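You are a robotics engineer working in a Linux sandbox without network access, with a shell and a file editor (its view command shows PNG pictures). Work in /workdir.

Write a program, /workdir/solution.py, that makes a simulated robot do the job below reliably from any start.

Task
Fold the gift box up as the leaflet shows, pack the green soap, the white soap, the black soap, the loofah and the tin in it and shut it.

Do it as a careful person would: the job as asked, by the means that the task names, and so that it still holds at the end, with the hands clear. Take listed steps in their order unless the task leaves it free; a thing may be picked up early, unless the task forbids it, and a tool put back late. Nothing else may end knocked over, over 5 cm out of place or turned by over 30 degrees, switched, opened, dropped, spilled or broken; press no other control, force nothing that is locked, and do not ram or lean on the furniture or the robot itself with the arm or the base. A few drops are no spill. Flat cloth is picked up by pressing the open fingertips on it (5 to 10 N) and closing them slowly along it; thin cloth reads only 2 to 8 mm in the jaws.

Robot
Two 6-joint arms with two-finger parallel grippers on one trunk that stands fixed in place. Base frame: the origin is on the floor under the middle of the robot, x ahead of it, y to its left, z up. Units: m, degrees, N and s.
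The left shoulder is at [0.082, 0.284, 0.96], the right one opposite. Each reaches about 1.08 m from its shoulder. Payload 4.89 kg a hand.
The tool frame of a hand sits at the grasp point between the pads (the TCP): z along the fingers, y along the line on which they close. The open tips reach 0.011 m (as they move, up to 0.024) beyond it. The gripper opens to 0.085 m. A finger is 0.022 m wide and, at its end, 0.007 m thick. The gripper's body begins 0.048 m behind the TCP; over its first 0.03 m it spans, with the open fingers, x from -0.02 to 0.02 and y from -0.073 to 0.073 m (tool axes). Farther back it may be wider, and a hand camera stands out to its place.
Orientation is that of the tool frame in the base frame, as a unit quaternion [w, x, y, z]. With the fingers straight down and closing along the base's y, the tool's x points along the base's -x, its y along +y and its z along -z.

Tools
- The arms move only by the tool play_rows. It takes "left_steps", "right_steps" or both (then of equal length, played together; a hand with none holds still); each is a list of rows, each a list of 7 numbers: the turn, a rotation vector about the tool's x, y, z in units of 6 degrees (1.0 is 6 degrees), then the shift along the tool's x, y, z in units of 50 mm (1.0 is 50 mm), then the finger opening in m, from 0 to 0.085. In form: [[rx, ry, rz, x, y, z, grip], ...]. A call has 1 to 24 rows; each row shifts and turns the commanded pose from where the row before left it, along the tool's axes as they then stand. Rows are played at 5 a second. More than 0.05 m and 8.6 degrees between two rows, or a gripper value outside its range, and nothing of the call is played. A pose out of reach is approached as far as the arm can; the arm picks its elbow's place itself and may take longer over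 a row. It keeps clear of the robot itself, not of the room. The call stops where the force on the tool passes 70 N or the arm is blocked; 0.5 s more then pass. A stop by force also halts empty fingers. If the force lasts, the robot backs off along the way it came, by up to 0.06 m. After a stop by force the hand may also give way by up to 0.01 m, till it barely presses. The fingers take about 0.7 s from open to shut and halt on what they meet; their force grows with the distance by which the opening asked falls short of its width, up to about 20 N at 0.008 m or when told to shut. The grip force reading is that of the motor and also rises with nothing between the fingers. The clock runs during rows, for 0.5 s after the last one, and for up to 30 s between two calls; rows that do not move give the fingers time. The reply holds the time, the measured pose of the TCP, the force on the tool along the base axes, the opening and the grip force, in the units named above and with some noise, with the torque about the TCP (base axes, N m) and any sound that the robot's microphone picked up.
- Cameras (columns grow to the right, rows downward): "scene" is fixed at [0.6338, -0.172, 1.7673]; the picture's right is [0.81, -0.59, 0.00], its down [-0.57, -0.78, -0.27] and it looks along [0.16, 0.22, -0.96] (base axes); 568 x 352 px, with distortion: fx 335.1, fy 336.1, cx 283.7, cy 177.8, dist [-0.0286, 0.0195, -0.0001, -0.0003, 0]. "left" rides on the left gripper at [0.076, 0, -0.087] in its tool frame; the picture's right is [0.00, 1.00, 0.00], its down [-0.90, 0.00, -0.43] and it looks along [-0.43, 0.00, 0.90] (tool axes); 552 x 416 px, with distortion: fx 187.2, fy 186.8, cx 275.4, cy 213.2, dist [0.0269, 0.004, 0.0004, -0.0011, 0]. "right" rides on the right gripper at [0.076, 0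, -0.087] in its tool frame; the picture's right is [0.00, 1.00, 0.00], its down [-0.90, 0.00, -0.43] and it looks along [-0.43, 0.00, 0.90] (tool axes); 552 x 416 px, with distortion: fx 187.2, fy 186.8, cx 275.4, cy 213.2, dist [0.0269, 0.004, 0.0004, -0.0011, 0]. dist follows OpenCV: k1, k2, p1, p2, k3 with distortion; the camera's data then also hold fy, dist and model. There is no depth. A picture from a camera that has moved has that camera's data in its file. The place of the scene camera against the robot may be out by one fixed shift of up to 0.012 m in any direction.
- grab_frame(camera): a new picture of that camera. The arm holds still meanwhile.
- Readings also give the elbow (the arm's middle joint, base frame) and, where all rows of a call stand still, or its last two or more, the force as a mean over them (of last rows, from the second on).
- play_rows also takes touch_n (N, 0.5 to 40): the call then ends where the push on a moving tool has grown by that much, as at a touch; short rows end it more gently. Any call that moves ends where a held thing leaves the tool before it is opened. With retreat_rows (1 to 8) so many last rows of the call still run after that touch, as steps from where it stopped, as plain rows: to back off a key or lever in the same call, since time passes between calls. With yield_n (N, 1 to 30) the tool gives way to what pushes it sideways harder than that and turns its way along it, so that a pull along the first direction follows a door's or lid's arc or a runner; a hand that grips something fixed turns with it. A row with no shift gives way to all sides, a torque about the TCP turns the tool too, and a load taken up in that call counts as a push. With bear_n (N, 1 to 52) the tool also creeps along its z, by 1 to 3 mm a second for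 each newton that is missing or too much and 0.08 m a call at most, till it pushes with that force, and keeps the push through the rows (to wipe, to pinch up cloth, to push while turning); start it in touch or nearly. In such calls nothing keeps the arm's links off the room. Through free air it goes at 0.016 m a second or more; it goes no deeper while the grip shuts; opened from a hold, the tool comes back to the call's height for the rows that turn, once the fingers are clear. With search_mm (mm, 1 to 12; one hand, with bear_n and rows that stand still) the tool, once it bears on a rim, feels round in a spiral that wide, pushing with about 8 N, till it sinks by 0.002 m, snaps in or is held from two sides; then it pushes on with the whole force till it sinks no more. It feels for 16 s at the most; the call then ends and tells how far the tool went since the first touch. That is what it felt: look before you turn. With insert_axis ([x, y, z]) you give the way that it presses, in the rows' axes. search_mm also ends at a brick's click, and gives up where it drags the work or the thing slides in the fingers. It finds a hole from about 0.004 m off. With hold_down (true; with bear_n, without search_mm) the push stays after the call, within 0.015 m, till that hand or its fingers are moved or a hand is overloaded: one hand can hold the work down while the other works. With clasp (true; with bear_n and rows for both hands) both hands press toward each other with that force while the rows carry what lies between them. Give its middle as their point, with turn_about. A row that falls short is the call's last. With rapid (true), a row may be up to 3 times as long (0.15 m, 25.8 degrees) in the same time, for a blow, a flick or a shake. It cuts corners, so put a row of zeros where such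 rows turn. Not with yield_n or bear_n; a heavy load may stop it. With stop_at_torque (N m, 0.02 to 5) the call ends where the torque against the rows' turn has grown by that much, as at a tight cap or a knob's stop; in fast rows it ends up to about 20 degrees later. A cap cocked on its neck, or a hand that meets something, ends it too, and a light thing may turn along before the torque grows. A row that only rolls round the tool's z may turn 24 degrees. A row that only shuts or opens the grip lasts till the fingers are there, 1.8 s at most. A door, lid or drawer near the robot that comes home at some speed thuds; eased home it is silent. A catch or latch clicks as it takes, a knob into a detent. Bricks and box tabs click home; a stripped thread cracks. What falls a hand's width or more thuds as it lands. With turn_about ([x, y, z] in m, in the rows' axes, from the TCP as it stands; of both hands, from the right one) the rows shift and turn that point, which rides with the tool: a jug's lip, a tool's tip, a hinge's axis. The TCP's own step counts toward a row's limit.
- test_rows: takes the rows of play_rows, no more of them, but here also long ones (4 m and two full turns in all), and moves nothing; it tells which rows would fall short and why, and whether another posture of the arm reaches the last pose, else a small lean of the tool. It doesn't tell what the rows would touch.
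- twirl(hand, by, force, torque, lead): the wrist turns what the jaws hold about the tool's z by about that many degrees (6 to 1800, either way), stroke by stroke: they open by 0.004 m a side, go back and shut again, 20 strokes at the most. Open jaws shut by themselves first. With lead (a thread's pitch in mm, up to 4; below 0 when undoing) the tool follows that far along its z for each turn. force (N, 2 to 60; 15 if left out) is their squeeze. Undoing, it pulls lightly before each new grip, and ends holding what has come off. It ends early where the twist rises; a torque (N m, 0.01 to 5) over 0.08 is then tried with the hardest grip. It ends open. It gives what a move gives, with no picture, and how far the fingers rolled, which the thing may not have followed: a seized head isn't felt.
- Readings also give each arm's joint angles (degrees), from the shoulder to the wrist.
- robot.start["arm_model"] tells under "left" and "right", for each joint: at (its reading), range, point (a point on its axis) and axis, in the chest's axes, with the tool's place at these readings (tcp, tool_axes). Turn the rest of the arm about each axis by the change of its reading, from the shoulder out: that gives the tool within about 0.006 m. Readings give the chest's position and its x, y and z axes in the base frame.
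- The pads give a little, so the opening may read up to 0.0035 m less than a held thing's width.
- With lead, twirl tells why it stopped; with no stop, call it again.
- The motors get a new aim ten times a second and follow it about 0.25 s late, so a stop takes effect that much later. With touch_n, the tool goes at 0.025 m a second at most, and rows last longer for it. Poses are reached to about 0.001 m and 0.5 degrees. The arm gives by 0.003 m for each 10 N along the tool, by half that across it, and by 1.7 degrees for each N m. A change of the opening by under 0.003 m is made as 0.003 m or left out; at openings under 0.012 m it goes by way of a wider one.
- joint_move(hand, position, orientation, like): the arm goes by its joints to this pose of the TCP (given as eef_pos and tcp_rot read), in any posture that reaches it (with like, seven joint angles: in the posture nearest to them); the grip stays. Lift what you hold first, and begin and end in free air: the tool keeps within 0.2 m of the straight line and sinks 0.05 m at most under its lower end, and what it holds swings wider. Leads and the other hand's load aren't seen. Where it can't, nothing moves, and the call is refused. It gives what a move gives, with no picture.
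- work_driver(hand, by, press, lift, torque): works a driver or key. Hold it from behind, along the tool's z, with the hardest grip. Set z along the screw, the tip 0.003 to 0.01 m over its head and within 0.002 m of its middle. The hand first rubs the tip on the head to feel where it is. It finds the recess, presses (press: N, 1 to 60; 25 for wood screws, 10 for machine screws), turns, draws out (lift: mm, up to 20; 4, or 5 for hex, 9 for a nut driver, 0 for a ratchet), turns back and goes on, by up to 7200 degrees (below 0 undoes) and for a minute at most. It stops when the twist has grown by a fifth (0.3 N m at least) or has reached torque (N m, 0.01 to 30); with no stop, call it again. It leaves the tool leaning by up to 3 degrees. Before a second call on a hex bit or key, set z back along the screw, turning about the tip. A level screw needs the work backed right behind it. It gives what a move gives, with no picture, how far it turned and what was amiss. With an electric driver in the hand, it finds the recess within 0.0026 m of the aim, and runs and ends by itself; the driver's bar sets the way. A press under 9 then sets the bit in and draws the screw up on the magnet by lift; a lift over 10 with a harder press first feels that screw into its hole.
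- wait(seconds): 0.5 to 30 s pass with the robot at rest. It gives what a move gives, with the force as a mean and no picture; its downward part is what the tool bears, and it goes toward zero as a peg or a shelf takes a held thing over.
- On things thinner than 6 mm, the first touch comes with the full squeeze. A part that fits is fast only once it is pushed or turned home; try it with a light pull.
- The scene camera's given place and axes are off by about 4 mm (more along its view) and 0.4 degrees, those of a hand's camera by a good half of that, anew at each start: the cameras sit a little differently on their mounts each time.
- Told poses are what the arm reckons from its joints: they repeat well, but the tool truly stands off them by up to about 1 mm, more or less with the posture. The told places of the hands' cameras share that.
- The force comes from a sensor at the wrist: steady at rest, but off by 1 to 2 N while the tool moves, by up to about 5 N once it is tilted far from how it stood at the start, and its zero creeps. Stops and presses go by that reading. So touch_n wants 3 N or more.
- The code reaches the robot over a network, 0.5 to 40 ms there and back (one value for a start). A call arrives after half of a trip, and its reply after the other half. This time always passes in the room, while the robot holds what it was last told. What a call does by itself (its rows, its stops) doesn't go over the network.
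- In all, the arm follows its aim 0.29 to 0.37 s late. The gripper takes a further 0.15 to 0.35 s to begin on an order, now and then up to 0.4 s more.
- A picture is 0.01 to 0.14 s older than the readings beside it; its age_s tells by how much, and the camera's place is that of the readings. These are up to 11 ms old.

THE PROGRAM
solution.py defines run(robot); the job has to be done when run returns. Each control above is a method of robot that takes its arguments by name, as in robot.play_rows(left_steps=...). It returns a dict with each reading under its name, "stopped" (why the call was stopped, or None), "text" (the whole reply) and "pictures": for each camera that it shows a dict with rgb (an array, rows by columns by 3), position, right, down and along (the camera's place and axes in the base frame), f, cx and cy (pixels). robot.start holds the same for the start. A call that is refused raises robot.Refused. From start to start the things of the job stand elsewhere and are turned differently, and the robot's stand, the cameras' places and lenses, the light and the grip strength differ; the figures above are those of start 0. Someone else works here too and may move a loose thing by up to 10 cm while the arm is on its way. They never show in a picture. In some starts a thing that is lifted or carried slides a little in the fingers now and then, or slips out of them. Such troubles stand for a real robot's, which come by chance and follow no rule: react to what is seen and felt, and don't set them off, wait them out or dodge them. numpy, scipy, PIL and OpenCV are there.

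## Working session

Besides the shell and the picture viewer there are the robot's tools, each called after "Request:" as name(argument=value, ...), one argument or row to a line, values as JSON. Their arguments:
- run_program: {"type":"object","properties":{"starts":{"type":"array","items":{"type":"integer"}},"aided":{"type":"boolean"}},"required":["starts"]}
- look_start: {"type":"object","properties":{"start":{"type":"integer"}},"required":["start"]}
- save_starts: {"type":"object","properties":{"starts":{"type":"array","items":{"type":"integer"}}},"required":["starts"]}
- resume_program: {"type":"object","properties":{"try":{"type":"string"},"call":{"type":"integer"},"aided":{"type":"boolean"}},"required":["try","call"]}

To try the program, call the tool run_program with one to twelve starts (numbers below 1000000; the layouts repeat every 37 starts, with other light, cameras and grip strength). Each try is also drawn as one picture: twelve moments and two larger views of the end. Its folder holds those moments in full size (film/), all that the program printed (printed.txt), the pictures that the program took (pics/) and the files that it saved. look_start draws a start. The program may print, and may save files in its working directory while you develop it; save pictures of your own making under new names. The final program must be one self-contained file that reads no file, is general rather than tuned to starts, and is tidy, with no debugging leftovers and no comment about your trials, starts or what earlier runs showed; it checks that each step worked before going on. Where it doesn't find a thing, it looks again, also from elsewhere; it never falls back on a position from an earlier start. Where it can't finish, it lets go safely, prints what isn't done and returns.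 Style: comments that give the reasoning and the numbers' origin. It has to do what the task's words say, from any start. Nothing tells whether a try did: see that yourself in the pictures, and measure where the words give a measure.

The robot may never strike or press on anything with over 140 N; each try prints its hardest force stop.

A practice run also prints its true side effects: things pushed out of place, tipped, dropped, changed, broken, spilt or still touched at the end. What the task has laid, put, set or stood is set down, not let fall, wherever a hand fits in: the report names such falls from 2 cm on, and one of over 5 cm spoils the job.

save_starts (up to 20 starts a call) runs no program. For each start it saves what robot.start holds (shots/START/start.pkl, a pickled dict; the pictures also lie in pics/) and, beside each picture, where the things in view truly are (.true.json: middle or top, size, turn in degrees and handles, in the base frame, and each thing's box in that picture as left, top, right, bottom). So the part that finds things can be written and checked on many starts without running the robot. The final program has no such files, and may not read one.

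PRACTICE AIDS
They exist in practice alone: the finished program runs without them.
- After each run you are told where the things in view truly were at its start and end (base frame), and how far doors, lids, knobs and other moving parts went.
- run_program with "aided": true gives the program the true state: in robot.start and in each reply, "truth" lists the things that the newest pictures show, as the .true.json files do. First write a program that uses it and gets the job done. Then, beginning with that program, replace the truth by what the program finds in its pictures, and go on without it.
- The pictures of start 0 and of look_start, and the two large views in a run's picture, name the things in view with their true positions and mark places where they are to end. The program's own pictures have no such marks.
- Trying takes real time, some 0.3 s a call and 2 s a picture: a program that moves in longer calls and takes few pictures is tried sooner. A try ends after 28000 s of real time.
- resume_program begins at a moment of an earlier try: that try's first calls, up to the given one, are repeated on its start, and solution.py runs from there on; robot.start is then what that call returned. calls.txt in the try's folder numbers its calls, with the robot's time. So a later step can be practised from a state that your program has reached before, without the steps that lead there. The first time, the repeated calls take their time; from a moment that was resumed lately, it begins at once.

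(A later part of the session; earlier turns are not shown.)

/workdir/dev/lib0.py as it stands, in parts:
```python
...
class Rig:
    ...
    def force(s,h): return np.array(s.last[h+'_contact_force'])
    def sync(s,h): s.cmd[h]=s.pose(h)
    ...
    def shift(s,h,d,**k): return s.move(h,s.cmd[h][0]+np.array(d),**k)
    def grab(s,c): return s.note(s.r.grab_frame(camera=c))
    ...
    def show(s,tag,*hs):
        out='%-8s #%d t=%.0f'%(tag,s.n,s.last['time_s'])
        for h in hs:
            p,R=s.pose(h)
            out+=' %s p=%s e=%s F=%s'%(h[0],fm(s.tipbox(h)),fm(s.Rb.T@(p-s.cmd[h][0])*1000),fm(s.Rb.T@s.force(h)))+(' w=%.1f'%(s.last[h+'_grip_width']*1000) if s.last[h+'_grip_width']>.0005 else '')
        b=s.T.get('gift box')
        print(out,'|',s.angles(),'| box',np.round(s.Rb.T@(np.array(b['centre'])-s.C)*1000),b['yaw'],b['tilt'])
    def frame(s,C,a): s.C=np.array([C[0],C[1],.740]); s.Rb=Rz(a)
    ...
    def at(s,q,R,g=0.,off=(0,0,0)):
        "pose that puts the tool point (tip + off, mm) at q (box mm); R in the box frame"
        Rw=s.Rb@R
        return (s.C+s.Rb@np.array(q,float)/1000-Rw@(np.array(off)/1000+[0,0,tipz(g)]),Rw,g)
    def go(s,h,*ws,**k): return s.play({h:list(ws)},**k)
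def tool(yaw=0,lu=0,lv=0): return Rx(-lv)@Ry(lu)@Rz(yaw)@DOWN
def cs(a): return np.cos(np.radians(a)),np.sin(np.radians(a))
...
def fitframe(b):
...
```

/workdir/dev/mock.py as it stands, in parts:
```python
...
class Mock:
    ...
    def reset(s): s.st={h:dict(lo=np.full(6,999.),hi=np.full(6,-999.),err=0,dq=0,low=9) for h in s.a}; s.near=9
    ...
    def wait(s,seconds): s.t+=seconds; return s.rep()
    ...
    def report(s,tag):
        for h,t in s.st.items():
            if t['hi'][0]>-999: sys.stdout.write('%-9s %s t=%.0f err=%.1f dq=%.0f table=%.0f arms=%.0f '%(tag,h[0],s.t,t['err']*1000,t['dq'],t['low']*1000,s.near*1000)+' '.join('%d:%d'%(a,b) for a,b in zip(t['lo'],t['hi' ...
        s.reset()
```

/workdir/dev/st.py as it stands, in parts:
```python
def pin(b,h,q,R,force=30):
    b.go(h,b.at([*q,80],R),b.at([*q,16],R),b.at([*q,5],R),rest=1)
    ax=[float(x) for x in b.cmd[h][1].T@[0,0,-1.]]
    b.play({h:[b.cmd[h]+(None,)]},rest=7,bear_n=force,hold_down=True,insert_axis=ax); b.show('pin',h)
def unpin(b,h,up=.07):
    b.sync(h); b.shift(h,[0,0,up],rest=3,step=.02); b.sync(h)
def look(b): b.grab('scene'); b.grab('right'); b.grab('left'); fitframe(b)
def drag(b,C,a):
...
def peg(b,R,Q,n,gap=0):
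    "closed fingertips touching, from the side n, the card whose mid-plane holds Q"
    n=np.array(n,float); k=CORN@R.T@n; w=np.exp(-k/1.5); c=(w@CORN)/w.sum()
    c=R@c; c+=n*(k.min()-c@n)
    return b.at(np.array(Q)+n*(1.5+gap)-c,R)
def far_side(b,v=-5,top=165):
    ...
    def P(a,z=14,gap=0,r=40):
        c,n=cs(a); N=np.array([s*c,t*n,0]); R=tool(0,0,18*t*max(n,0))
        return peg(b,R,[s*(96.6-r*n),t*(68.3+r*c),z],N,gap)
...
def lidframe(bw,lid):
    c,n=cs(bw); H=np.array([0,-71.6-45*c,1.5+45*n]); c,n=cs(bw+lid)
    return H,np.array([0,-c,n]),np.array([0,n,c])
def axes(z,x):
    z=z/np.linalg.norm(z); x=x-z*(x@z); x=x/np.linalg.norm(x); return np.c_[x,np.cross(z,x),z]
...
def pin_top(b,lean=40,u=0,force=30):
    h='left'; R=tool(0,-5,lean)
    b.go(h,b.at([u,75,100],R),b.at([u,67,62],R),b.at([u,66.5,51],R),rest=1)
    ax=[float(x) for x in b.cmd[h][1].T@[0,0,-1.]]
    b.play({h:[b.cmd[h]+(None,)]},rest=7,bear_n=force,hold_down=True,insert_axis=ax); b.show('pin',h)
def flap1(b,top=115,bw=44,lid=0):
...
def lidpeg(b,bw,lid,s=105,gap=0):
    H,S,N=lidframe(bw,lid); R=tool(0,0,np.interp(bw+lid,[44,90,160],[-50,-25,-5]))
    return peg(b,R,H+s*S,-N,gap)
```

Request:
resume_program(
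  try="035_start0",
  call=223,
  aided=true,
)

```text
start 0: the program ran to its end; ended at 383 s after 47 calls; force stops 0; side effects: gift box lid is still touched; picture: runs/036_start0/film.png
truly, at the start (base frame, m): gift box middle [0.791, -0.045, 0.741], turned 175.0 degrees; green soap middle [0.744, 0.23, 0.758], turned -80.0 degrees; gift box inside top [0.791, -0.047, 0.743], turned 175.0 degrees; white soap middle [0.831, 0.239, 0.758], turned -91.0 degrees; black soap middle [0.919, 0.248, 0.758], turned -79.0 degrees; loofah middle [0.873, 0.326, 0.758], turned -84.0 degrees; tin middle [0.773, 0.317, 0.758], turned -84.0 degrees; gift box right back ear middle [0.664, -0.127, 0.741], turned to 0.0 degrees (shut 90.0, open 0.0); gift box right lid wing middle [0.665, -0.22, 0.741], turned to 0.0 degrees (shut 90.0, open 0.0); gift box right side middle [0.672, -0.034, 0.741], turned to 0.0 degrees (shut 90.0, open 0.0); goods board middle [0.827, 0.277, 0.744], turned -84.0 degrees; gift box back wall middle [0.782, -0.139, 0.741], turned to -0.0 degrees (shut 90.0, open 0.0); gift box right front ear middle [0.682, 0.062, 0.741], turned to -0.0 degrees (shut 90.0, open 0.0); gift box lid middle [0.774, -0.228, 0.741], turned to 0.0 degrees (shut 90.0, open 0.0); gift box lid flap middle [0.766, -0.312, 0.741], turned to 0.0 degrees (shut 90.0, open 0.0)
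truly, at the end (base frame, m): gift box middle [0.706, 0.107, 0.741], turned 177.0 degrees; green soap middle [0.744, 0.231, 0.758], turned -81.0 degrees; gift box inside top [0.706, 0.106, 0.743], turned 177.0 degrees; white soap middle [0.831, 0.239, 0.758], turned -92.0 degrees; black soap middle [0.919, 0.248, 0.758], turned -80.0 degrees; loofah middle [0.873, 0.327, 0.758], turned -85.0 degrees; tin middle [0.774, 0.317, 0.758], turned -85.0 degrees; gift box lid middle [0.701, 0.009, 0.847], turned to 24.0 degrees (shut 90.0, open 0.0); gift box lid flap middle [0.701, 0.022, 0.915], turned to 90.8 degrees (shut 90.0, open 0.0); gift box right lid wing middle [0.604, 0.03, 0.852], turned to 71.7 degrees (shut 90.0, open 0.0); gift box left lid wing middle [0.799, 0.02, 0.852], turned to 72.3 degrees (shut 90.0, open 0.0); gift box right back ear middle [0.631, 0.042, 0.764], turned to 87.9 degrees (shut 90.0, open 0.0); gift box wall top middle [0.709, 0.176, 0.787], turned to 86.4 degrees (shut 90.0, open 0.0); gift box back wall middle [0.702, 0.025, 0.761], turned to 61.4 degrees (shut 90.0, open 0.0); gift box right side middle [0.609, 0.112, 0.764], turned to 89.0 degrees (shut 90.0, open 0.0); gift box inner wall middle [0.709, 0.172, 0.765], turned to 92.6 degrees (shut 90.0, open 0.0)
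truly, parts that move: gift box right back ear turns from 90 (shut) to 0 (open) degrees: 0 at the start, 0 to 89.1 on the way, 87.9 at the end; gift box right lid wing turns from 90 (shut) to 0 (open) degrees: 0 at the start, 0 to 74.8 on the way, 71.7 at the end; gift box right side turns from 90 (shut) to 0 (open) degrees: 0 at the start, 0 to 90.3 on the way, 89 at the end; gift box back wall turns from 90 (shut) to 0 (open) degrees: -0 at the start, -0 to 85 on the way, 61.4 at the end; gift box right front ear turns from 90 (shut) to 0 (open) degrees: -0 at the start, -0 to 90.1 on the way, 89.6 at the end; gift box lid turns from 90 (shut) to 0 (open) degrees: 0 at the start, -0.6 to 43 on the way, 24 at the end; gift box lid flap turns from 90 (shut) to 0 (open) degrees: 0 at the start, -12.3 to 163.8 on the way, 90.8 at the end; gift box inner wall turns from 90 (shut) to 0 (open) degrees: 92.8 at the start, 92.5 to 92.8 on the way, 92.6 at the end
```

```bash
cd /workdir && ./L q
```

```text
/workdir/runs/036_start0
frame [ 0.6973 -0.0599] -2.33 n 4 res 0.0003
bw       #7 t=346 r p=(0.7,-85.7,149.4) e=(0.8,-0.3,0.1) F=(0.3,-0.4,0.0) | LLW=75 LID=5 LF=98 RLW=75 | box [-0. -0.  2.] 178.0 0
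l15      #9 t=348 r p=(0.9,-58.0,148.8) e=(0.9,-0.6,0.7) F=(0.6,-1.5,1.0) | LLW=75 LID=11 LF=98 RLW=75 | box [-0. -0.  2.] 178.0 0
l30      #11 t=348 r p=(-0.0,-32.3,139.9) e=(0.0,-0.8,0.4) F=(-0.1,-1.5,1.0) | LLW=75 LID=25 LF=98 RLW=75 | box [-0. -0.  2.] 178.0 0
l42      #13 t=350 r p=(0.1,-13.2,128.5) e=(0.2,-0.5,0.3) F=(-1.2,-1.9,0.6) | LLW=75 LID=37 LF=98 RLW=75 | box [-0. -0.  2.] 178.0 0
l52      #15 t=351 r p=(0.2,-2.1,121.5) e=(0.3,-2.8,5.5) F=(-3.6,-8.0,12.3) | LLW=74 LID=43 LF=98 RLW=73 | box [-0. -0.  3.] 178.0 1
l60      #17 t=352 r p=(0.7,3.6,123.3) e=(0.6,-6.5,18.6) F=(-9.8,-20.0,37.1) | LLW=72 LS=89 LID=43 LF=98 RLW=71 | box [1. 1. 5.] 178.0 3
l66      #19 t=353 r p=(1.4,7.8,124.3) e=(1.2,-8.2,28.8) F=(-13.8,-29.6,59.4) | FW=91 IW=92 LLW=72 LS=89 LID=43 LF=98 RLW=72 | box [1. 2. 7.] 178.0 4
free     #22 t=355 r p=(0.7,15.9,95.2) e=(0.8,-0.1,-0.3) F=(-0.5,-0.4,0.4) | BW=79 LLW=72 LID=33 LF=91 RLW=72 | box [ 1. 88.  1.] 180.0 0
l70      #24 t=356 r p=(-0.1,22.0,85.4) e=(0.0,-0.6,-0.3) F=(-1.0,-0.5,0.5) | BW=83 LLW=72 LID=32 LF=91 RBE=89 RLW=72 | box [ 0. 90.  1.] 180.0 0
l74      #26 t=357 r p=(0.6,25.0,78.6) e=(0.7,-0.6,-0.3) F=(-0.1,-0.4,0.9) | BW=85 IW=93 LLW=72 LID=32 LF=91 RBE=89 RLW=72 | box [ 1. 92.  1.] 180.0 0
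l78      #28 t=358 r p=(0.5,27.6,71.8) e=(0.6,-0.6,-0.0) F=(-0.2,-0.1,0.6) | BW=80 IW=93 LLW=72 LID=30 LF=91 RBE=89 RLW=72 | box [  1. 117.   1.] 178.0 0
l82      #30 t=360 r p=(-0.1,30.3,64.1) e=(-0.0,-0.2,-0.5) F=(0.1,-0.1,0.4) | BW=68 LLW=72 LID=25 LF=91 RLW=72 RS=89 | box [  2. 167.   2.] 177.0 0
l86      #32 t=361 r p=(-0.4,32.6,57.3) e=(-0.3,0.3,0.1) F=(-0.5,-0.0,0.3) | BW=69 LLW=72 LID=25 LF=91 RLW=72 RS=89 | box [  1. 167.   2.] 177.0 0
l90      #34 t=362 r p=(0.4,33.5,50.2) e=(0.5,0.0,0.1) F=(-0.1,-0.1,0.6) | BW=69 LLW=72 LID=26 LF=91 RLW=72 RS=89 | box [  1. 167.   1.] 177.0 0
l92      #36 t=362 r p=(-0.1,33.6,46.4) e=(-0.0,-0.3,-0.2) F=(0.1,-0.4,0.0) | BW=69 LLW=72 LID=26 LF=91 RLW=72 RS=89 | box [  1. 167.   1.] 177.0 0
l95      #38 t=363 r p=(-0.2,33.8,41.3) e=(-0.1,-0.4,0.1) F=(-0.2,-0.5,0.6) | BW=70 LLW=72 LID=26 LF=91 RLW=72 RS=89 | box [  1. 167.   2.] 177.0 0
dwell    #39 t=370 r p=(0.0,34.4,41.1) e=(0.1,0.2,-0.1) F=(-0.1,-0.3,0.2) | BW=70 LLW=72 LID=26 LF=91 RLW=72 RS=89 | box [  1. 167.   2.] 177.0 0
frame [0.7057 0.1072] -2.88 n 3 res 0.0003
end      #43 t=372 | BW=61 IW=93 LLW=72 LID=24 LF=91 RLW=72 RS=89 | box [ 0. -0.  1.] 177.0 0
frame [0.7057 0.1072] -2.88 n 3 res 0.0003
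end      #47 t=383 | BW=61 IW=93 LLW=72 LID=24 LF=91 RLW=72 RS=89 | box [ 0. -0.  1.] 177.0 0
```

```bash
cd /workdir && cat > dev/e2.py <<'E'
def run(robot):
    b=Rig(robot); b.grab('scene'); fitframe(b)
    drag(b,(.72,-.06),0)
    pin(b,'left',(-45,15),tool(0,-20,25)); far_side(b)
    look(b); b.show('end')
E
./B; cat > LL <<'E'
#!/bin/bash
for d in $(ls -d /workdir/runs/* | tail -$1); do echo $d; grep -E "$2" $d/log.txt; tail -2 $d/printed.txt; done
E
chmod +x LL
```

```text
(no output)
```

Request:
run_program(
  starts=[1,2,3,4,5],
  aided=true,
)

```text
start 1: the program ran to its end; ended at 44 s after 24 calls; force stops 0; side effects: gift box is still touched; picture: runs/037_start1/film.png
truly, at the start (base frame, m): gift box middle [0.804, -0.039, 0.741], turned -173.0 degrees; green soap middle [0.758, 0.295, 0.758], turned -105.0 degrees; gift box inside top [0.805, -0.041, 0.743], turned -173.0 degrees; white soap middle [0.841, 0.267, 0.758], turned -116.0 degrees; black soap middle [0.924, 0.239, 0.758], turned -104.0 degrees; loofah middle [0.915, 0.329, 0.758], turned -109.0 degrees; tin middle [0.82, 0.362, 0.758], turned -109.0 degrees; gift box right side middle [0.686, -0.053, 0.741], turned to 0.0 degrees (shut 90.0, open 0.0); gift box right back ear middle [0.697, -0.146, 0.741], turned to 0.0 degrees (shut 90.0, open 0.0); gift box right front ear middle [0.675, 0.043, 0.741], turned to -0.0 degrees (shut 90.0, open 0.0); gift box right lid wing middle [0.717, -0.237, 0.741], turned to 0.0 degrees (shut 90.0, open 0.0); gift box back wall middle [0.815, -0.133, 0.741], turned to -0.0 degrees (shut 90.0, open 0.0); gift box front wall middle [0.793, 0.054, 0.741], turned to -0.0 degrees (shut 90.0, open 0.0); gift box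 wall top middle [0.791, 0.08, 0.741], turned to -0.0 degrees (shut 90.0, open 0.0); gift box lid middle [0.825, -0.221, 0.741], turned to 0.0 degrees (shut 90.0, open 0.0); gift box inner wall middle [0.788, 0.105, 0.741], turned to 0.0 degrees (shut 90.0, open 0.0)
truly, at the end (base frame, m): gift box middle [0.728, -0.059, 0.741], turned -178.0 degrees; green soap middle [0.758, 0.295, 0.758], turned -105.0 degrees; gift box inside top [0.728, -0.061, 0.743], turned -178.0 degrees; white soap middle [0.841, 0.267, 0.758], turned -116.0 degrees; black soap middle [0.924, 0.239, 0.758], turned -104.0 degrees; loofah middle [0.915, 0.329, 0.758], turned -109.0 degrees; tin middle [0.82, 0.362, 0.758], turned -109.0 degrees; gift box right side middle [0.609, -0.063, 0.742], turned to 0.0 degrees (shut 90.0, open 0.0); gift box left side middle [0.824, -0.057, 0.764], turned to 91.6 degrees (shut 90.0, open 0.0); gift box front wall middle [0.725, 0.035, 0.741], turned to -0.0 degrees (shut 90.0, open 0.0); gift box right front ear middle [0.606, 0.034, 0.742], turned to 0.0 degrees (shut 90.0, open 0.0); gift box wall top middle [0.725, 0.061, 0.742], turned to 0.1 degrees (shut 90.0, open 0.0); gift box left back ear middle [0.84, -0.146, 0.764], turned to -32.9 degrees (shut 90.0, open 0.0); gift box left front ear middle [0.837, 0.036, 0.764], turned to -32.8 degrees (shut 90.0, open 0.0); gift box back wall middle [0.731, -0.154, 0.741], turned to 0.0 degrees (shut 90.0, open 0.0); gift box inner wall middle [0.724, 0.086, 0.742], turned to 0.0 degrees (shut 90.0, open 0.0)
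truly, parts that move: gift box right side turns from 90 (shut) to 0 (open) degrees: 0 at the start, 0 to 0 on the way, 0 at the end; gift box right back ear turns from 90 (shut) to 0 (open) degrees: 0 at the start, 0 to 0 on the way, 0 at the end; gift box right front ear turns from 90 (shut) to 0 (open) degrees: -0 at the start, -0 to -0 on the way, 0 at the end; gift box right lid wing turns from 90 (shut) to 0 (open) degrees: 0 at the start, 0 to 0.1 on the way, 0.1 at the end; gift box back wall turns from 90 (shut) to 0 (open) degrees: -0 at the start, -0 to -0 on the way, 0 at the end; gift box front wall turns from 90 (shut) to 0 (open) degrees: -0 at the start, -0 to -0 on the way, -0 at the end; gift box wall top turns from 90 (shut) to 0 (open) degrees: -0 at the start, -0 to 0.1 on the way, 0.1 at the end; gift box lid turns from 90 (shut) to 0 (open) degrees: 0 at the start, 0 to 0 on the way, -0 at the end

start 2: the program ran to its end; ended at 44 s after 24 calls; force stops 0; side effects: gift box is still touched; picture: runs/037_start2/film.png
truly, at the start (base frame, m): gift box middle [0.8, -0.06, 0.741], turned 155.0 degrees; green soap middle [0.721, 0.265, 0.758], turned -87.0 degrees; gift box inside top [0.8, -0.061, 0.743], turned 155.0 degrees; white soap middle [0.809, 0.262, 0.758], turned -98.0 degrees; black soap middle [0.897, 0.26, 0.758], turned -86.0 degrees; loofah middle [0.861, 0.344, 0.758], turned -91.0 degrees; tin middle [0.761, 0.347, 0.758], turned -91.0 degrees; gift box right lid wing middle [0.623, -0.183, 0.741], turned to 0.0 degrees (shut 90.0, open 0.0); gift box right back ear middle [0.653, -0.095, 0.741], turned to 0.0 degrees (shut 90.0, open 0.0); gift box right side middle [0.692, -0.01, 0.741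], turned to 0.0 degrees (shut 90.0, open 0.0); gift box lid middle [0.723, -0.226, 0.741], turned to 0.0 degrees (shut 90.0, open 0.0); gift box back wall middle [0.761, -0.145, 0.741], turned to -0.0 degrees (shut 90.0, open 0.0); gift box lid flap middle [0.687, -0.303, 0.741], turned to 0.0 degrees (shut 90.0, open 0.0); gift box right front ear middle [0.733, 0.078, 0.741], turned to -0.0 degrees (shut 90.0, open 0.0); goods board middle [0.81, 0.3, 0.744], turned -91.0 degrees
truly, at the end (base frame, m): gift box middle [0.748, -0.063, 0.741], turned 170.0 degrees; green soap middle [0.721, 0.265, 0.758], turned -87.0 degrees; gift box inside top [0.748, -0.065, 0.743], turned 170.0 degrees; white soap middle [0.809, 0.262, 0.758], turned -98.0 degrees; black soap middle [0.897, 0.26, 0.758], turned -86.0 degrees; loofah middle [0.861, 0.344, 0.758], turned -91.0 degrees; tin middle [0.761, 0.347, 0.758], turned -91.0 degrees; gift box right side middle [0.631, -0.042, 0.742], turned to 0.0 degrees (shut 90.0, open 0.0); gift box left side middle [0.843, -0.08, 0.764], turned to 90.5 degrees (shut 90.0, open 0.0); gift box front wall middle [0.765, 0.03, 0.741], turned to -0.0 degrees (shut 90.0, open 0.0); gift box right front ear middle [0.648, 0.053, 0.742], turned to 0.0 degrees (shut 90.0, open 0.0); gift box wall top middle [0.769, 0.055, 0.742], turned to 0.1 degrees (shut 90.0, open 0.0); gift box left back ear middle [0.84, -0.171, 0.764], turned to -28.8 degrees (shut 90.0, open 0.0); gift box left front ear middle [0.873, 0.01, 0.764], turned to -28.8 degrees (shut 90.0, open 0.0); gift box back wall middle [0.732, -0.156, 0.741], turned to 0.0 degrees (shut 90.0, open 0.0); gift box inner wall middle [0.774, 0.08, 0.742], turned to 0.0 degrees (shut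 90.0, open 0.0)
truly, parts that move: gift box right lid wing turns from 90 (shut) to 0 (open) degrees: 0 at the start, 0 to 0.1 on the way, 0.1 at the end; gift box right back ear turns from 90 (shut) to 0 (open) degrees: 0 at the start, 0 to 0 on the way, 0 at the end; gift box right side turns from 90 (shut) to 0 (open) degrees: 0 at the start, 0 to 0 on the way, 0 at the end; gift box lid turns from 90 (shut) to 0 (open) degrees: 0 at the start, 0 to 0 on the way, -0 at the end; gift box back wall turns from 90 (shut) to 0 (open) degrees: -0 at the start, -0 to -0 on the way, 0 at the end; gift box lid flap turns from 90 (shut) to 0 (open) degrees: 0 at the start, 0 to 0 on the way, 0 at the end; gift box right front ear turns from 90 (shut) to 0 (open) degrees: -0 at the start, -0 to -0 on the way, 0 at the end; gift box front wall turns from 90 (shut) to 0 (open) degrees: -0 at the start, -0 to -0 on the way, -0 at the end

start 3: the program ran to its end; ended at 44 s after 24 calls; force stops 0; side effects: gift box is still touched; picture: runs/037_start3/film.png
truly, at the start (base frame, m): gift box middle [0.795, -0.026, 0.741], turned 178.0 degrees; green soap middle [0.724, 0.234, 0.758], turned -73.0 degrees; gift box inside top [0.795, -0.028, 0.743], turned 178.0 degrees; white soap middle [0.809, 0.254, 0.758], turned -84.0 degrees; black soap middle [0.895, 0.275, 0.758], turned -72.0 degrees; loofah middle [0.839, 0.347, 0.758], turned -77.0 degrees; tin middle [0.741, 0.324, 0.758], turned -77.0 degrees; gift box right back ear middle [0.673, -0.116, 0.741], turned to 0.0 degrees (shut 90.0, open 0.0); gift box right side middle [0.675, -0.022, 0.741], turned to 0.0 degrees (shut 90.0, open 0.0); gift box right lid wing middle [0.679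, -0.208, 0.741], turned to 0.0 degrees (shut 90.0, open 0.0); gift box right front ear middle [0.679, 0.075, 0.741], turned to -0.0 degrees (shut 90.0, open 0.0); gift box back wall middle [0.791, -0.12, 0.741], turned to -0.0 degrees (shut 90.0, open 0.0); gift box lid middle [0.788, -0.209, 0.741], turned to 0.0 degrees (shut 90.0, open 0.0); gift box front wall middle [0.798, 0.068, 0.741], turned to -0.0 degrees (shut 90.0, open 0.0); gift box wall top middle [0.799, 0.094, 0.741], turned to -0.0 degrees (shut 90.0, open 0.0); gift box lid flap middle [0.785, -0.294, 0.741], turned to 0.0 degrees (shut 90.0, open 0.0)
truly, at the end (base frame, m): gift box middle [0.727, -0.058, 0.741], turned 179.0 degrees; green soap middle [0.724, 0.234, 0.758], turned -73.0 degrees; gift box inside top [0.727, -0.06, 0.743], turned 179.0 degrees; white soap middle [0.809, 0.254, 0.758], turned -84.0 degrees; black soap middle [0.895, 0.275, 0.758], turned -72.0 degrees; loofah middle [0.839, 0.347, 0.758], turned -77.0 degrees; tin middle [0.741, 0.324, 0.758], turned -77.0 degrees; gift box right side middle [0.608, -0.057, 0.742], turned to 0.0 degrees (shut 90.0, open 0.0); gift box left side middle [0.823, -0.059, 0.764], turned to 90.3 degrees (shut 90.0, open 0.0); gift box front wall middle [0.728, 0.036, 0.741], turned to -0.0 degrees (shut 90.0, open 0.0); gift box right front ear middle [0.609, 0.04, 0.742], turned to 0.0 degrees (shut 90.0, open 0.0); gift box wall top middle [0.728, 0.062, 0.742], turned to 0.1 degrees (shut 90.0, open 0.0); gift box left back ear middle [0.834, -0.15, 0.764], turned to -28.1 degrees (shut 90.0, open 0.0); gift box left front ear middle [0.837, 0.034, 0.764], turned to -28.0 degrees (shut 90.0, open 0.0); gift box back wall middle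 [0.726, -0.152, 0.741], turned to 0.0 degrees (shut 90.0, open 0.0); gift box inner wall middle [0.728, 0.087, 0.742], turned to 0.0 degrees (shut 90.0, open 0.0)
truly, parts that move: gift box right back ear turns from 90 (shut) to 0 (open) degrees: 0 at the start, 0 to 0 on the way, 0 at the end; gift box right side turns from 90 (shut) to 0 (open) degrees: 0 at the start, 0 to 0 on the way, 0 at the end; gift box right lid wing turns from 90 (shut) to 0 (open) degrees: 0 at the start, 0 to 0.1 on the way, 0.1 at the end; gift box right front ear turns from 90 (shut) to 0 (open) degrees: -0 at the start, -0 to -0 on the way, 0 at the end; gift box back wall turns from 90 (shut) to 0 (open) degrees: -0 at the start, -0 to -0 on the way, 0 at the end; gift box lid turns from 90 (shut) to 0 (open) degrees: 0 at the start, 0 to 0 on the way, -0 at the end; gift box front wall turns from 90 (shut) to 0 (open) degrees: -0 at the start, -0 to -0 on the way, -0 at the end; gift box wall top turns from 90 (shut) to 0 (open) degrees: -0 at the start, -0 to 0.1 on the way, 0.1 at the end

start 4: the program ran to its end; ended at 44 s after 24 calls; force stops 0; side effects: gift box is still touched; picture: runs/037_start4/film.png
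truly, at the start (base frame, m): gift box middle [0.791, -0.031, 0.741], turned 152.0 degrees; green soap middle [0.741, 0.231, 0.758], turned -73.0 degrees; gift box inside top [0.79, -0.033, 0.743], turned 152.0 degrees; white soap middle [0.827, 0.251, 0.758], turned -84.0 degrees; black soap middle [0.913, 0.272, 0.758], turned -72.0 degrees; loofah middle [0.857, 0.344, 0.758], turned -77.0 degrees; tin middle [0.759, 0.321, 0.758], turned -77.0 degrees; gift box right back ear middle [0.642, -0.059, 0.741], turned to 0.0 degrees (shut 90.0, open 0.0); gift box right lid wing middle [0.608, -0.145, 0.741], turned to 0.0 degrees (shut 90.0, open 0.0); gift box right side middle [0.685, 0.024, 0.741], turned to 0.0 degrees (shut 90.0, open 0.0); gift box back wall middle [0.747, -0.115, 0.741], turned to -0.0 degrees (shut 90.0, open 0.0); gift box lid middle [0.706, -0.193, 0.741], turned to -0.0 degrees (shut 90.0, open 0.0); gift box lid flap middle [0.667, -0.268, 0.741], turned to 0.0 degrees (shut 90.0, open 0.0); gift box right front ear middle [0.73, 0.11, 0.741], turned to -0.0 degrees (shut 90.0, open 0.0); gift box front wall middle [0.835, 0.053, 0.741], turned to -0.0 degrees (shut 90.0, open 0.0); gift box left lid wing middle [0.801, -0.246, 0.741], turned to 0.0 degrees (shut 90.0, open 0.0)
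truly, at the end (base frame, m): gift box middle [0.735, -0.057, 0.741], turned 174.0 degrees; green soap middle [0.741, 0.231, 0.758], turned -73.0 degrees; gift box inside top [0.735, -0.059, 0.743], turned 174.0 degrees; white soap middle [0.827, 0.251, 0.758], turned -84.0 degrees; black soap middle [0.913, 0.272, 0.758], turned -72.0 degrees; loofah middle [0.857, 0.344, 0.758], turned -77.0 degrees; tin middle [0.759, 0.321, 0.758], turned -77.0 degrees; gift box right side middle [0.617, -0.045, 0.742], turned to 0.0 degrees (shut 90.0, open 0.0); gift box left side middle [0.832, -0.068, 0.764], turned to 88.6 degrees (shut 90.0, open 0.0); gift box front wall middle [0.745, 0.036, 0.741], turned to -0.0 degrees (shut 90.0, open 0.0); gift box right front ear middle [0.627, 0.051, 0.742], turned to 0.0 degrees (shut 90.0, open 0.0); gift box wall top middle [0.748, 0.062, 0.742], turned to 0.1 degrees (shut 90.0, open 0.0); gift box left back ear middle [0.831, -0.16, 0.764], turned to -21.0 degrees (shut 90.0, open 0.0); gift box back wall middle [0.726, -0.151, 0.741], turned to 0.0 degrees (shut 90.0, open 0.0); gift box left front ear middle [0.852, 0.026, 0.764], turned to -21.0 degrees (shut 90.0, open 0.0); gift box inner wall middle [0.751, 0.087, 0.742], turned to 0.0 degrees (shut 90.0, open 0.0)
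truly, parts that move: gift box right back ear turns from 90 (shut) to 0 (open) degrees: 0 at the start, 0 to 0 on the way, 0 at the end; gift box right lid wing turns from 90 (shut) to 0 (open) degrees: 0 at the start, 0 to 0.1 on the way, 0.1 at the end; gift box right side turns from 90 (shut) to 0 (open) degrees: 0 at the start, 0 to 0 on the way, 0 at the end; gift box back wall turns from 90 (shut) to 0 (open) degrees: -0 at the start, -0 to -0 on the way, 0 at the end; gift box lid turns from 90 (shut) to 0 (open) degrees: -0 at the start, -0 to -0 on the way, -0 at the end; gift box lid flap turns from 90 (shut) to 0 (open) degrees: 0 at the start, 0 to 0 on the way, 0 at the end; gift box right front ear turns from 90 (shut) to 0 (open) degrees: -0 at the start, -0 to -0 on the way, 0 at the end; gift box front wall turns from 90 (shut) to 0 (open) degrees: -0 at the start, -0 to -0 on the way, -0 at the end

start 5: the program ran to its end; ended at 43 s after 24 calls; force stops 0; side effects: gift box is still touched; picture: runs/037_start5/film.png
truly, at the start (base frame, m): gift box middle [0.784, -0.036, 0.741], turned -154.0 degrees; green soap middle [0.717, 0.247, 0.758], turned -91.0 degrees; gift box inside top [0.785, -0.038, 0.743], turned -154.0 degrees; white soap middle [0.805, 0.24, 0.758], turned -102.0 degrees; black soap middle [0.893, 0.232, 0.758], turned -90.0 degrees; loofah middle [0.862, 0.318, 0.758], turned -95.0 degrees; tin middle [0.762, 0.326, 0.758], turned -95.0 degrees; goods board middle [0.808, 0.277, 0.744], turned -95.0 degrees; gift box right side middle [0.677, -0.088, 0.741], turned to 0.0 degrees (shut 90.0, open 0.0); gift box right front ear middle [0.635, -0.001, 0.741], turned to -0.0 degrees (shut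 90.0, open 0.0); gift box right back ear middle [0.718, -0.173, 0.741], turned to 0.0 degrees (shut 90.0, open 0.0); gift box inner wall middle [0.721, 0.095, 0.741], turned to 0.0 degrees (shut 90.0, open 0.0); gift box wall top middle [0.732, 0.072, 0.741], turned to -0.0 degrees (shut 90.0, open 0.0); gift box front wall middle [0.743, 0.048, 0.741], turned to -0.0 degrees (shut 90.0, open 0.0); gift box left front ear middle [0.849, 0.102, 0.741], turned to -0.0 degrees (shut 90.0, open 0.0); gift box right lid wing middle [0.767, -0.251, 0.741], turned to 0.0 degrees (shut 90.0, open 0.0)
truly, at the end (base frame, m): gift box middle [0.732, -0.058, 0.741], turned -173.0 degrees; green soap middle [0.717, 0.247, 0.758], turned -91.0 degrees; gift box inside top [0.732, -0.06, 0.743], turned -173.0 degrees; white soap middle [0.805, 0.24, 0.758], turned -102.0 degrees; black soap middle [0.893, 0.232, 0.758], turned -90.0 degrees; loofah middle [0.862, 0.318, 0.758], turned -95.0 degrees; tin middle [0.762, 0.326, 0.758], turned -95.0 degrees; gift box right side middle [0.613, -0.072, 0.742], turned to 0.0 degrees (shut 90.0, open 0.0); gift box left side middle [0.827, -0.047, 0.764], turned to 90.9 degrees (shut 90.0, open 0.0); gift box front wall middle [0.721, 0.035, 0.741], turned to -0.0 degrees (shut 90.0, open 0.0); gift box right front ear middle [0.602, 0.024, 0.742], turned to 0.0 degrees (shut 90.0, open 0.0); gift box wall top middle [0.718, 0.061, 0.742], turned to 0.1 degrees (shut 90.0, open 0.0); gift box left back ear middle [0.85, -0.135, 0.764], turned to -30.3 degrees (shut 90.0, open 0.0); gift box left front ear middle [0.831, 0.047, 0.764], turned to -30.3 degrees (shut 90.0, open 0.0); gift box back wall middle [0.743, -0.152, 0.741],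 turned to 0.0 degrees (shut 90.0, open 0.0); gift box inner wall middle [0.715, 0.086, 0.742], turned to 0.0 degrees (shut 90.0, open 0.0)
truly, parts that move: gift box right side turns from 90 (shut) to 0 (open) degrees: 0 at the start, 0 to 0 on the way, 0 at the end; gift box right front ear turns from 90 (shut) to 0 (open) degrees: -0 at the start, -0 to -0 on the way, 0 at the end; gift box right back ear turns from 90 (shut) to 0 (open) degrees: 0 at the start, 0 to 0 on the way, 0 at the end; gift box inner wall turns from 90 (shut) to 0 (open) degrees: 0 at the start, 0 to 0 on the way, 0 at the end; gift box wall top turns from 90 (shut) to 0 (open) degrees: -0 at the start, -0 to 0.1 on the way, 0.1 at the end; gift box front wall turns from 90 (shut) to 0 (open) degrees: -0 at the start, -0 to -0 on the way, -0 at the end; gift box left front ear turns from 90 (shut) to 0 (open) degrees: -0 at the start, -60.1 to -0 on the way, -30.3 at the end; gift box right lid wing turns from 90 (shut) to 0 (open) degrees: 0 at the start, 0 to 0 on the way, 0 at the end
```

```bash
cd /workdir && ./LL 5 '^(frame|up|dwell|end|   !!)'
```

```text
/workdir/runs/037_start1
frame [ 0.8043 -0.039 ] 6.71 n 5 res 0.0004
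frame [ 0.728  -0.0586] 1.6 n 5 res 0.0004
up       #16 t=27 r p=(99.2,-6.0,30.4) e=(4.2,-0.9,3.2) F=(12.5,-2.7,4.0) w=62.1 | LS=39 | box [ 0. -0.  1.] -178.0 0
up       #18 t=32 r p=(68.0,-4.7,37.0) e=(1.2,0.4,0.2) F=(4.3,-0.5,0.4) w=60.5 | LS=89 | box [ 0. -0.  1.] -178.0 0
dwell    #20 t=42 r p=(31.3,-4.6,19.5) e=(1.7,0.5,3.7) F=(1.7,-0.4,7.2) w=60.5 | LBE=-64 LFE=-64 LS=156 | box [ 0. -0.  1.] -178.0 0
frame [ 0.728  -0.0594] 1.53 n 5 res 0.0006
end      #24 t=44 | LBE=-33 LFE=-33 LS=92 | box [0. 0. 1.] -178.0 0
/workdir/runs/037_start2
frame [ 0.8003 -0.06  ] -25.0 n 5 res 0.0003
frame [ 0.7484 -0.0623] -9.78 n 6 res 0.0004
up       #16 t=27 r p=(98.7,-6.1,30.6) e=(4.1,-1.1,2.9) F=(11.8,-0.8,3.5) w=62.7 | LS=38 | box [-0. -1.  1.] 170.0 0
up       #18 t=32 r p=(68.4,-5.1,37.2) e=(1.6,-0.2,0.3) F=(4.6,0.5,1.8) w=61.2 | LS=87 | box [-0. -1.  1.] 170.0 0
dwell    #20 t=42 r p=(31.6,-5.1,20.3) e=(2.0,-0.2,4.4) F=(2.5,-1.4,8.4) w=61.2 | LBE=-59 LFE=-59 LS=155 | box [-0. -1.  1.] 170.0 0
frame [ 0.7482 -0.0632] -10.11 n 5 res 0.0004
end      #24 t=44 | LBE=-29 LFE=-29 LS=90 | box [-0.  0.  1.] 170.0 0
/workdir/runs/037_start3
frame [ 0.7947 -0.0264] -1.97 n 6 res 0.0004
frame [ 0.727  -0.0574] -0.17 n 5 res 0.0004
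up       #16 t=27 r p=(98.5,-6.4,30.7) e=(4.3,-1.3,3.1) F=(12.2,-2.3,3.7) w=62.4 | LS=38 | box [-1. -1.  1.] 179.0 0
up       #18 t=31 r p=(67.9,-4.7,38.6) e=(1.0,0.3,1.7) F=(4.2,-0.8,2.5) w=61.2 | LS=87 | box [-0. -1.  1.] 179.0 0
dwell    #20 t=41 r p=(31.3,-4.9,20.8) e=(1.7,0.2,4.9) F=(2.2,-1.8,9.0) w=61.2 | LBE=-57 LFE=-57 LS=154 | box [-0. -1.  1.] 179.0 0
frame [ 0.7266 -0.058 ] -0.52 n 5 res 0.0004
end      #24 t=44 | LBE=-28 LFE=-28 LS=90 | box [0. 0. 1.] 179.0 0
/workdir/runs/037_start4
frame [ 0.7911 -0.031 ] -27.72 n 6 res 0.0005
frame [ 0.7358 -0.057 ] -5.93 n 6 res 0.0004
up       #16 t=27 r p=(98.2,-5.6,29.7) e=(3.7,-0.7,2.9) F=(11.4,-2.5,2.8) w=63.2 | LS=39 | box [-1. -0.  1.] 174.0 0
up       #18 t=31 r p=(67.7,-5.0,37.6) e=(0.9,-0.1,0.7) F=(5.1,0.3,0.6) w=61.1 | LS=88 | box [-1. -0.  1.] 174.0 0
dwell    #20 t=41 r p=(31.4,-4.9,21.9) e=(1.7,0.0,5.8) F=(2.8,-2.2,8.4) w=61.9 | LBE=-47 LFE=-47 LS=151 | box [-1. -0.  1.] 174.0 0
frame [ 0.7354 -0.0574] -6.17 n 5 res 0.0006
end      #24 t=44 | LBE=-21 LFE=-21 LS=89 | box [-0.  0.  1.] 174.0 0
/workdir/runs/037_start5
frame [ 0.784  -0.0362] 25.7 n 3 res 0.0003
frame [ 0.7316 -0.0573] 6.74 n 5 res 0.0006
up       #16 t=26 r p=(99.2,-6.1,30.1) e=(4.1,-1.1,2.8) F=(12.2,-1.7,4.2) w=62.7 | LS=38 | box [ 0. -1.  1.] -173.0 0
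up       #18 t=30 r p=(67.9,-4.9,38.5) e=(1.0,0.1,1.4) F=(4.1,0.9,1.7) w=61.7 | LS=88 | box [ 0. -1.  1.] -173.0 0
dwell    #20 t=40 r p=(31.1,-5.2,20.4) e=(1.4,-0.3,4.4) F=(2.3,-0.6,7.9) w=61.7 | LBE=-60 LFE=-60 LS=155 | box [ 0. -1.  1.] -173.0 0
frame [ 0.732 -0.058] 6.5 n 5 res 0.0001
end      #24 t=43 | LBE=-30 LFE=-30 LS=91 | box [-0. -0.  1.] -173.0 0
```

```bash
cd /workdir && cat >> dev/st.py <<'E'
def wing2(b,sg,bw=46,om=25,g1=.019):
    h='right'; H,S,N=lidframe(bw,0); z=-(cs(om)[0]*S+cs(om)[1]*sg*U)
    def W(u,s,g,n=-1.5): return b.at(H+sg*u*U+s*S+n*N,axes(z if s<120 else -S,-U),g,(0,-g*500,0))
    b.go(h,W(124,200,.06,-15),W(124,135,.06,-15),W(122,98,.06,-15)); b.go(h,W(120,98,.032,-4),rest=2); b.show('at',h); b.grab(h)
    b.go(h,W(100,98,.032),W(80,98,.032),W(62,98,.031),step=.012); b.grab(h); b.show('in',h)
    b.go(h,W(61,98,.025),W(60,98,g1),rest=4); b.grab(h); b.show('pinch',h); b.wait(6); b.show('dwell',h)
    b.go(h,W(60,98,.03),W(70,98,.04,-4),W(90,99,.05,-8),W(112,100,.06,-12),W(120,135,.06,-15),W(120,200,.06,-15),step=.015); b.grab(h); b.show('rel',h)
def flappeg(b,d,f,r=22,gap=0,bw=89):
    H,S,N=lidframe(bw,180-bw-d); c,n=cs(f)
    return peg(b,tool(0,-5,25),H+133*S+r*(c*S+n*N),n*S-c*N,gap)
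def shut(b):
    h='right'; P=lambda *a,**k:lidpeg(b,*a,**k)
    b.go(h,P(44,0,190,25),rest=3); b.go(h,P(44,0,105,15))
    b.go(h,*[P(a,1) for a in (44,55,65,75,86)]); b.grab('left'); b.show('bw',h)
    for l in (15,30,36,42,52,62):
        b.go(h,P(88,l-5),P(89,l),step=.015); b.grab('left'); b.show('l%d'%l,h)
        if np.linalg.norm(b.force(h))>12: raise RuntimeError('jam')
    h='left'; b.sync(h); b.shift(h,[0,.006,.012],rest=2); b.shift(h,[0,.03,0],rest=1); b.sync(h)
    F=lambda *a,**k:flappeg(b,*a,**k)
    b.go(h,b.at([0,115,90],tool(0,-5,40)),F(29,66,gap=25)); b.grab(h); b.show('free',h,'right')
    b.go(h,F(29,66,gap=3),F(26,68),step=.01); b.grab(h); b.show('took',h)
    h='right'; R=tool(0,-5,-25); K=lambda z,gap:peg(b,R,[0,-71.6,z],[0,-1,0],gap)
    b.go(h,P(89,62,95,20),K(110,5),K(60,12),K(38,12),K(38,0),rest=1); b.grab(h); b.show('back',h)
    h='left'
    for d,f in ((25,80),(22,95),(19,107),(15,107),(11.5,103)):
        b.go(h,F(d,f),step=.008); b.grab(h); b.grab('right'); b.show('f%d'%f,h,'right')
    b.go(h,F(11.5,95,gap=10),b.at([0,80,100],tool(0,-5,15))); b.grab(h); b.grab('right'); b.show('off',h,'right')
    R=tool(0,-5,10)
    b.go(h,b.at([0,45,95],R),b.at([0,45,75],R))
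    for z in (62,52,48,45):
        b.go(h,b.at([0,47,z],R),step=.008); b.grab(h); b.grab('right'); b.show('z%d'%z,h,'right')
    b.wait(6); b.go(h,b.at([0,47,120],R)); b.go('right',K(38,15),K(120,15)); look(b); b.show('end'); b.wait(20); look(b); b.show('end')
E
cat > dev/e2.py <<'E'
def run(robot):
    b=Rig(robot); look(b)
    wing2(b,1); b.go('right',b.at([0,-250,200],tool(0,0,-44),.06)); wing2(b,-1); look(b); b.show('w')
    unpin(b,'left'); pin_top(b,55)
    flap1(b); look(b); b.show('f1')
E
./B; cd dev; cat > m1.py <<'E'
from mock import *
exec(open('/workdir/dev/lib0.py').read()+open('/workdir/dev/st.py').read())
Rig.show=lambda *a:None; look=lambda b:None
for edge in(.62,.665):
    m=Mock(edge); b=Rig(m); b.frame((edge+.067,-.06),0)
    b.go('right',b.at([0,-250,260],tool(0,0,-35),.06))
    pin(b,'left',(0,5),tool(0,-10,12)); m.reset()
    wing2(b,1); m.report('w2'); wing2(b,-1); m.report('w1')
    unpin(b,'left'); pin_top(b,55); m.report('pin')
    flap1(b); m.report('f1'); shut(b); m.report('shut')
E
python3 m1.py
```

```text
w2        r t=24 err=0.0 dq=13 table=120 arms=137 -15:-6 25:64 34:85 61:107 46:55 -30:-14
w1        r t=41 err=0.0 dq=18 table=124 arms=124 -21:-13 10:35 79:140 100:181 43:49 -28:6
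pin       l t=48 err=0.0 dq=8 table=48 arms=207 5:25 39:47 82:100 139:164 36:83 15:26
f1        r t=66 err=0.0 dq=9 table=102 arms=58 -20:23 14:51 67:110 72:120 46:148 -28:50
shut      l t=123 err=0.0 dq=8 table=60 arms=-21 2:22 35:46 80:102 127:162 35:82 11:23
shut      r t=123 err=0.0 dq=8 table=80 arms=-21 -21:17 24:39 82:101 102:145 42:103 -31:17
w2        r t=24 err=163.3 dq=30 table=8 arms=137 -14:-6 30:89 2:76 33:103 46:55 -29:-14
w1        r t=42 err=0.0 dq=17 table=124 arms=124 -19:-11 15:41 68:132 97:179 44:49 -26:8
pin       l t=48 err=0.0 dq=8 table=48 arms=207 4:23 43:51 74:92 135:158 36:83 14:25
f1        r t=66 err=0.0 dq=10 table=102 arms=58 -19:22 20:56 58:102 69:117 45:149 -26:48
shut      l t=123 err=0.0 dq=8 table=60 arms=-21 2:20 39:49 72:94 123:157 35:82 10:21
shut      r t=123 err=0.0 dq=8 table=80 arms=-21 -20:16 29:43 73:93 100:141 42:103 -29:16
```

Request:
resume_program(
  try="035_start0",
  call=180,
  aided=true,
)

```text
start 0: the program ran to its end; ended at 353 s after 46 calls; force stops 0; side effects: gift box front is still touched; gift box roll is still touched; picture: runs/038_start0/film.png
truly, at the start (base frame, m): gift box middle [0.791, -0.045, 0.741], turned 175.0 degrees; green soap middle [0.744, 0.23, 0.758], turned -80.0 degrees; gift box inside top [0.791, -0.047, 0.743], turned 175.0 degrees; white soap middle [0.831, 0.239, 0.758], turned -91.0 degrees; black soap middle [0.919, 0.248, 0.758], turned -79.0 degrees; loofah middle [0.873, 0.326, 0.758], turned -84.0 degrees; tin middle [0.773, 0.317, 0.758], turned -84.0 degrees; gift box right back ear middle [0.664, -0.127, 0.741], turned to 0.0 degrees (shut 90.0, open 0.0); gift box right lid wing middle [0.665, -0.22, 0.741], turned to 0.0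 degrees (shut 90.0, open 0.0); gift box right side middle [0.672, -0.034, 0.741], turned to 0.0 degrees (shut 90.0, open 0.0); goods board middle [0.827, 0.277, 0.744], turned -84.0 degrees; gift box back wall middle [0.782, -0.139, 0.741], turned to -0.0 degrees (shut 90.0, open 0.0); gift box right front ear middle [0.682, 0.062, 0.741], turned to -0.0 degrees (shut 90.0, open 0.0); gift box lid middle [0.774, -0.228, 0.741], turned to 0.0 degrees (shut 90.0, open 0.0); gift box lid flap middle [0.766, -0.312, 0.741], turned to 0.0 degrees (shut 90.0, open 0.0)
truly, at the end (base frame, m): gift box middle [0.694, -0.062, 0.742], turned 166.0 degrees; gift box inside top [0.693, -0.064, 0.743], turned 166.0 degrees; white soap middle [0.831, 0.239, 0.758], turned -91.0 degrees; black soap middle [0.919, 0.248, 0.758], turned -79.0 degrees; loofah middle [0.873, 0.326, 0.758], turned -84.0 degrees; gift box wall top middle [0.71, 0.004, 0.787], turned to 86.3 degrees (shut 90.0, open 0.0); gift box front wall middle [0.71, 0.008, 0.764], turned to 89.4 degrees (shut 90.0, open 0.0); gift box inner wall middle [0.709, 0.001, 0.765], turned to 92.8 degrees (shut 90.0, open 0.0); gift box lid flap middle [0.648, -0.251, 0.882], turned to 65.7 degrees (shut 90.0, open 0.0); gift box lid middle [0.658, -0.21, 0.819], turned to 0.5 degrees (shut 90.0, open 0.0); gift box right side middle [0.6, -0.04, 0.764], turned to 90.3 degrees (shut 90.0, open 0.0); gift box left side middle [0.787, -0.085, 0.764], turned to 90.1 degrees (shut 90.0, open 0.0); gift box left lid wing middle [0.754, -0.224, 0.832], turned to 75.2 degrees (shut 90.0, open 0.0); gift box right lid wing middle [0.566, -0.179, 0.832], turned to 74.7 degrees (shut 90.0, open 0.0); gift box right back ear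 middle [0.608, -0.113, 0.764], turned to 87.8 degrees (shut 90.0, open 0.0); gift box left back ear middle [0.746, -0.146, 0.764], turned to 88.9 degrees (shut 90.0, open 0.0)
truly, parts that move: gift box right back ear turns from 90 (shut) to 0 (open) degrees: 0 at the start, 0 to 87.9 on the way, 87.8 at the end; gift box right lid wing turns from 90 (shut) to 0 (open) degrees: 0 at the start, 0 to 74.7 on the way, 74.7 at the end; gift box right side turns from 90 (shut) to 0 (open) degrees: 0 at the start, 0 to 90.3 on the way, 90.3 at the end; gift box back wall turns from 90 (shut) to 0 (open) degrees: -0 at the start, -0 to 48.1 on the way, 43.3 at the end; gift box right front ear turns from 90 (shut) to 0 (open) degrees: -0 at the start, -0 to 89.6 on the way, 89.6 at the end; gift box lid turns from 90 (shut) to 0 (open) degrees: 0 at the start, -0.3 to 2.7 on the way, 0.5 at the end; gift box lid flap turns from 90 (shut) to 0 (open) degrees: 0 at the start, -12.3 to 113.9 on the way, 65.7 at the end; gift box inner wall turns from 90 (shut) to 0 (open) degrees: 92.8 at the start, 92.8 to 92.8 on the way, 92.8 at the end
```

```bash
cd /workdir && ./L q
```

```text
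/workdir/runs/038_start0
frame [ 0.6978 -0.0604] -2.19 n 5 res 0.0005
at       #5 t=291 r p=(119.6,-161.4,112.3) e=(-0.4,0.9,-0.5) F=(1.5,1.3,0.6) w=31.9 | BW=44 LLW=75 | box [0. 0. 1.] 178.0 0
in       #8 t=293 r p=(64.1,-163.6,116.9) e=(2.0,-2.6,2.9) F=(10.1,-3.2,3.8) w=32.3 | BW=48 LLW=88 | box [-7. -3.  1.] 167.0 0
pinch    #10 t=294 r p=(62.2,-167.4,112.7) e=(2.0,-2.1,2.8) F=(9.3,-3.9,5.1) w=22.8 | BW=42 LLW=85 | box [-7. -3.  1.] 166.0 0
dwell    #11 t=301 r p=(61.7,-167.3,112.8) e=(1.5,-2.1,2.9) F=(7.6,-3.8,5.6) w=22.0 | BW=42 LLW=85 | box [-7. -3.  1.] 166.0 0
rel      #13 t=305 r p=(119.3,-230.7,187.6) e=(-0.7,0.3,-0.5) F=(0.2,0.1,0.4) w=59.7 | BW=43 | box [-7. -3.  1.] 166.0 0
at       #16 t=311 r p=(-119.5,-161.6,113.2) e=(0.5,0.7,0.5) F=(-1.2,-0.5,0.3) w=31.5 | BW=43 LF=-1 RLW=75 | box [-7. -3.  1.] 166.0 0
in       #19 t=313 r p=(-63.5,-162.4,116.6) e=(-1.5,-1.5,2.5) F=(-9.4,-6.1,7.4) w=31.5 | BW=45 LF=-1 RLW=75 | box [-2. -2.  1.] 169.0 0
pinch    #21 t=315 r p=(-60.7,-166.4,112.3) e=(-0.7,-1.1,2.4) F=(-7.7,-6.1,7.2) w=20.5 | BW=45 LF=-4 RLW=75 | box [-1. -1.  1.] 169.0 0
dwell    #22 t=321 r p=(-60.2,-166.5,112.0) e=(-0.1,-1.3,2.2) F=(-5.0,-6.4,7.2) w=19.8 | BW=45 LF=-2 RLW=75 | box [-1. -1.  1.] 170.0 0
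rel      #24 t=325 r p=(-119.3,-231.0,188.6) e=(0.7,0.0,0.4) F=(0.2,0.4,1.1) w=60.4 | BW=44 LF=-1 | box [-4. -3.  1.] 166.0 0
frame [ 0.694  -0.0628] -13.75 n 5 res 0.0003
w        #27 t=325 | BW=44 LF=-1 | box [ 0. -0.  1.] 166.0 0
pin      #30 t=332 l p=(-0.0,66.5,49.9) e=(0.0,0.0,0.0) F=(-9.1,-1.2,29.3) | LF=-1 RLW=75 | box [-1.  1.  2.] 166.0 0
at       #31 t=333 r p=(0.4,-215.3,140.7) e=(0.4,0.3,0.1) F=(-0.4,-0.8,0.8) w=85.1 | LLW=75 LF=-1 | box [-1.  1.  2.] 166.0 0
grip     #34 t=336 r p=(0.6,-209.0,133.8) e=(0.6,-0.1,-0.5) F=(-0.0,-0.3,1.0) w=3.0 | LLW=75 | box [-1.  1.  2.] 166.0 0
twist    #36 t=343 r p=(0.5,-186.7,130.6) e=(0.5,0.7,1.0) F=(-1.6,-2.4,3.2) w=2.7 | LLW=75 LID=3 LF=113 RLW=75 | box [-1.  1.  1.] 166.0 0
dwell    #39 t=348 r p=(0.4,-186.7,130.4) e=(0.5,0.8,0.7) F=(-0.6,-2.0,2.6) w=2.7 | BW=42 LLW=75 LID=3 LF=114 RLW=75 | box [-1.  1.  1.] 166.0 0
rel      #42 t=353 r p=(0.1,-175.3,183.7) e=(0.1,0.6,-0.0) F=(-1.0,-0.2,-0.3) w=24.7 | LLW=75 LF=66 RLW=75 | box [-0.  1.  2.] 166.0 0
rel      #43 t=353 r p=(0.1,-175.3,183.7) e=(0.1,0.6,-0.0) F=(-1.0,-0.2,-0.3) w=24.7 | LLW=75 LF=66 RLW=75 | box [-0.  1.  2.] 166.0 0
frame [ 0.6936 -0.0624] -13.48 n 4 res 0.0005
f1       #46 t=353 | LLW=75 LF=66 RLW=75 | box [0. 0. 2.] 166.0 0
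```

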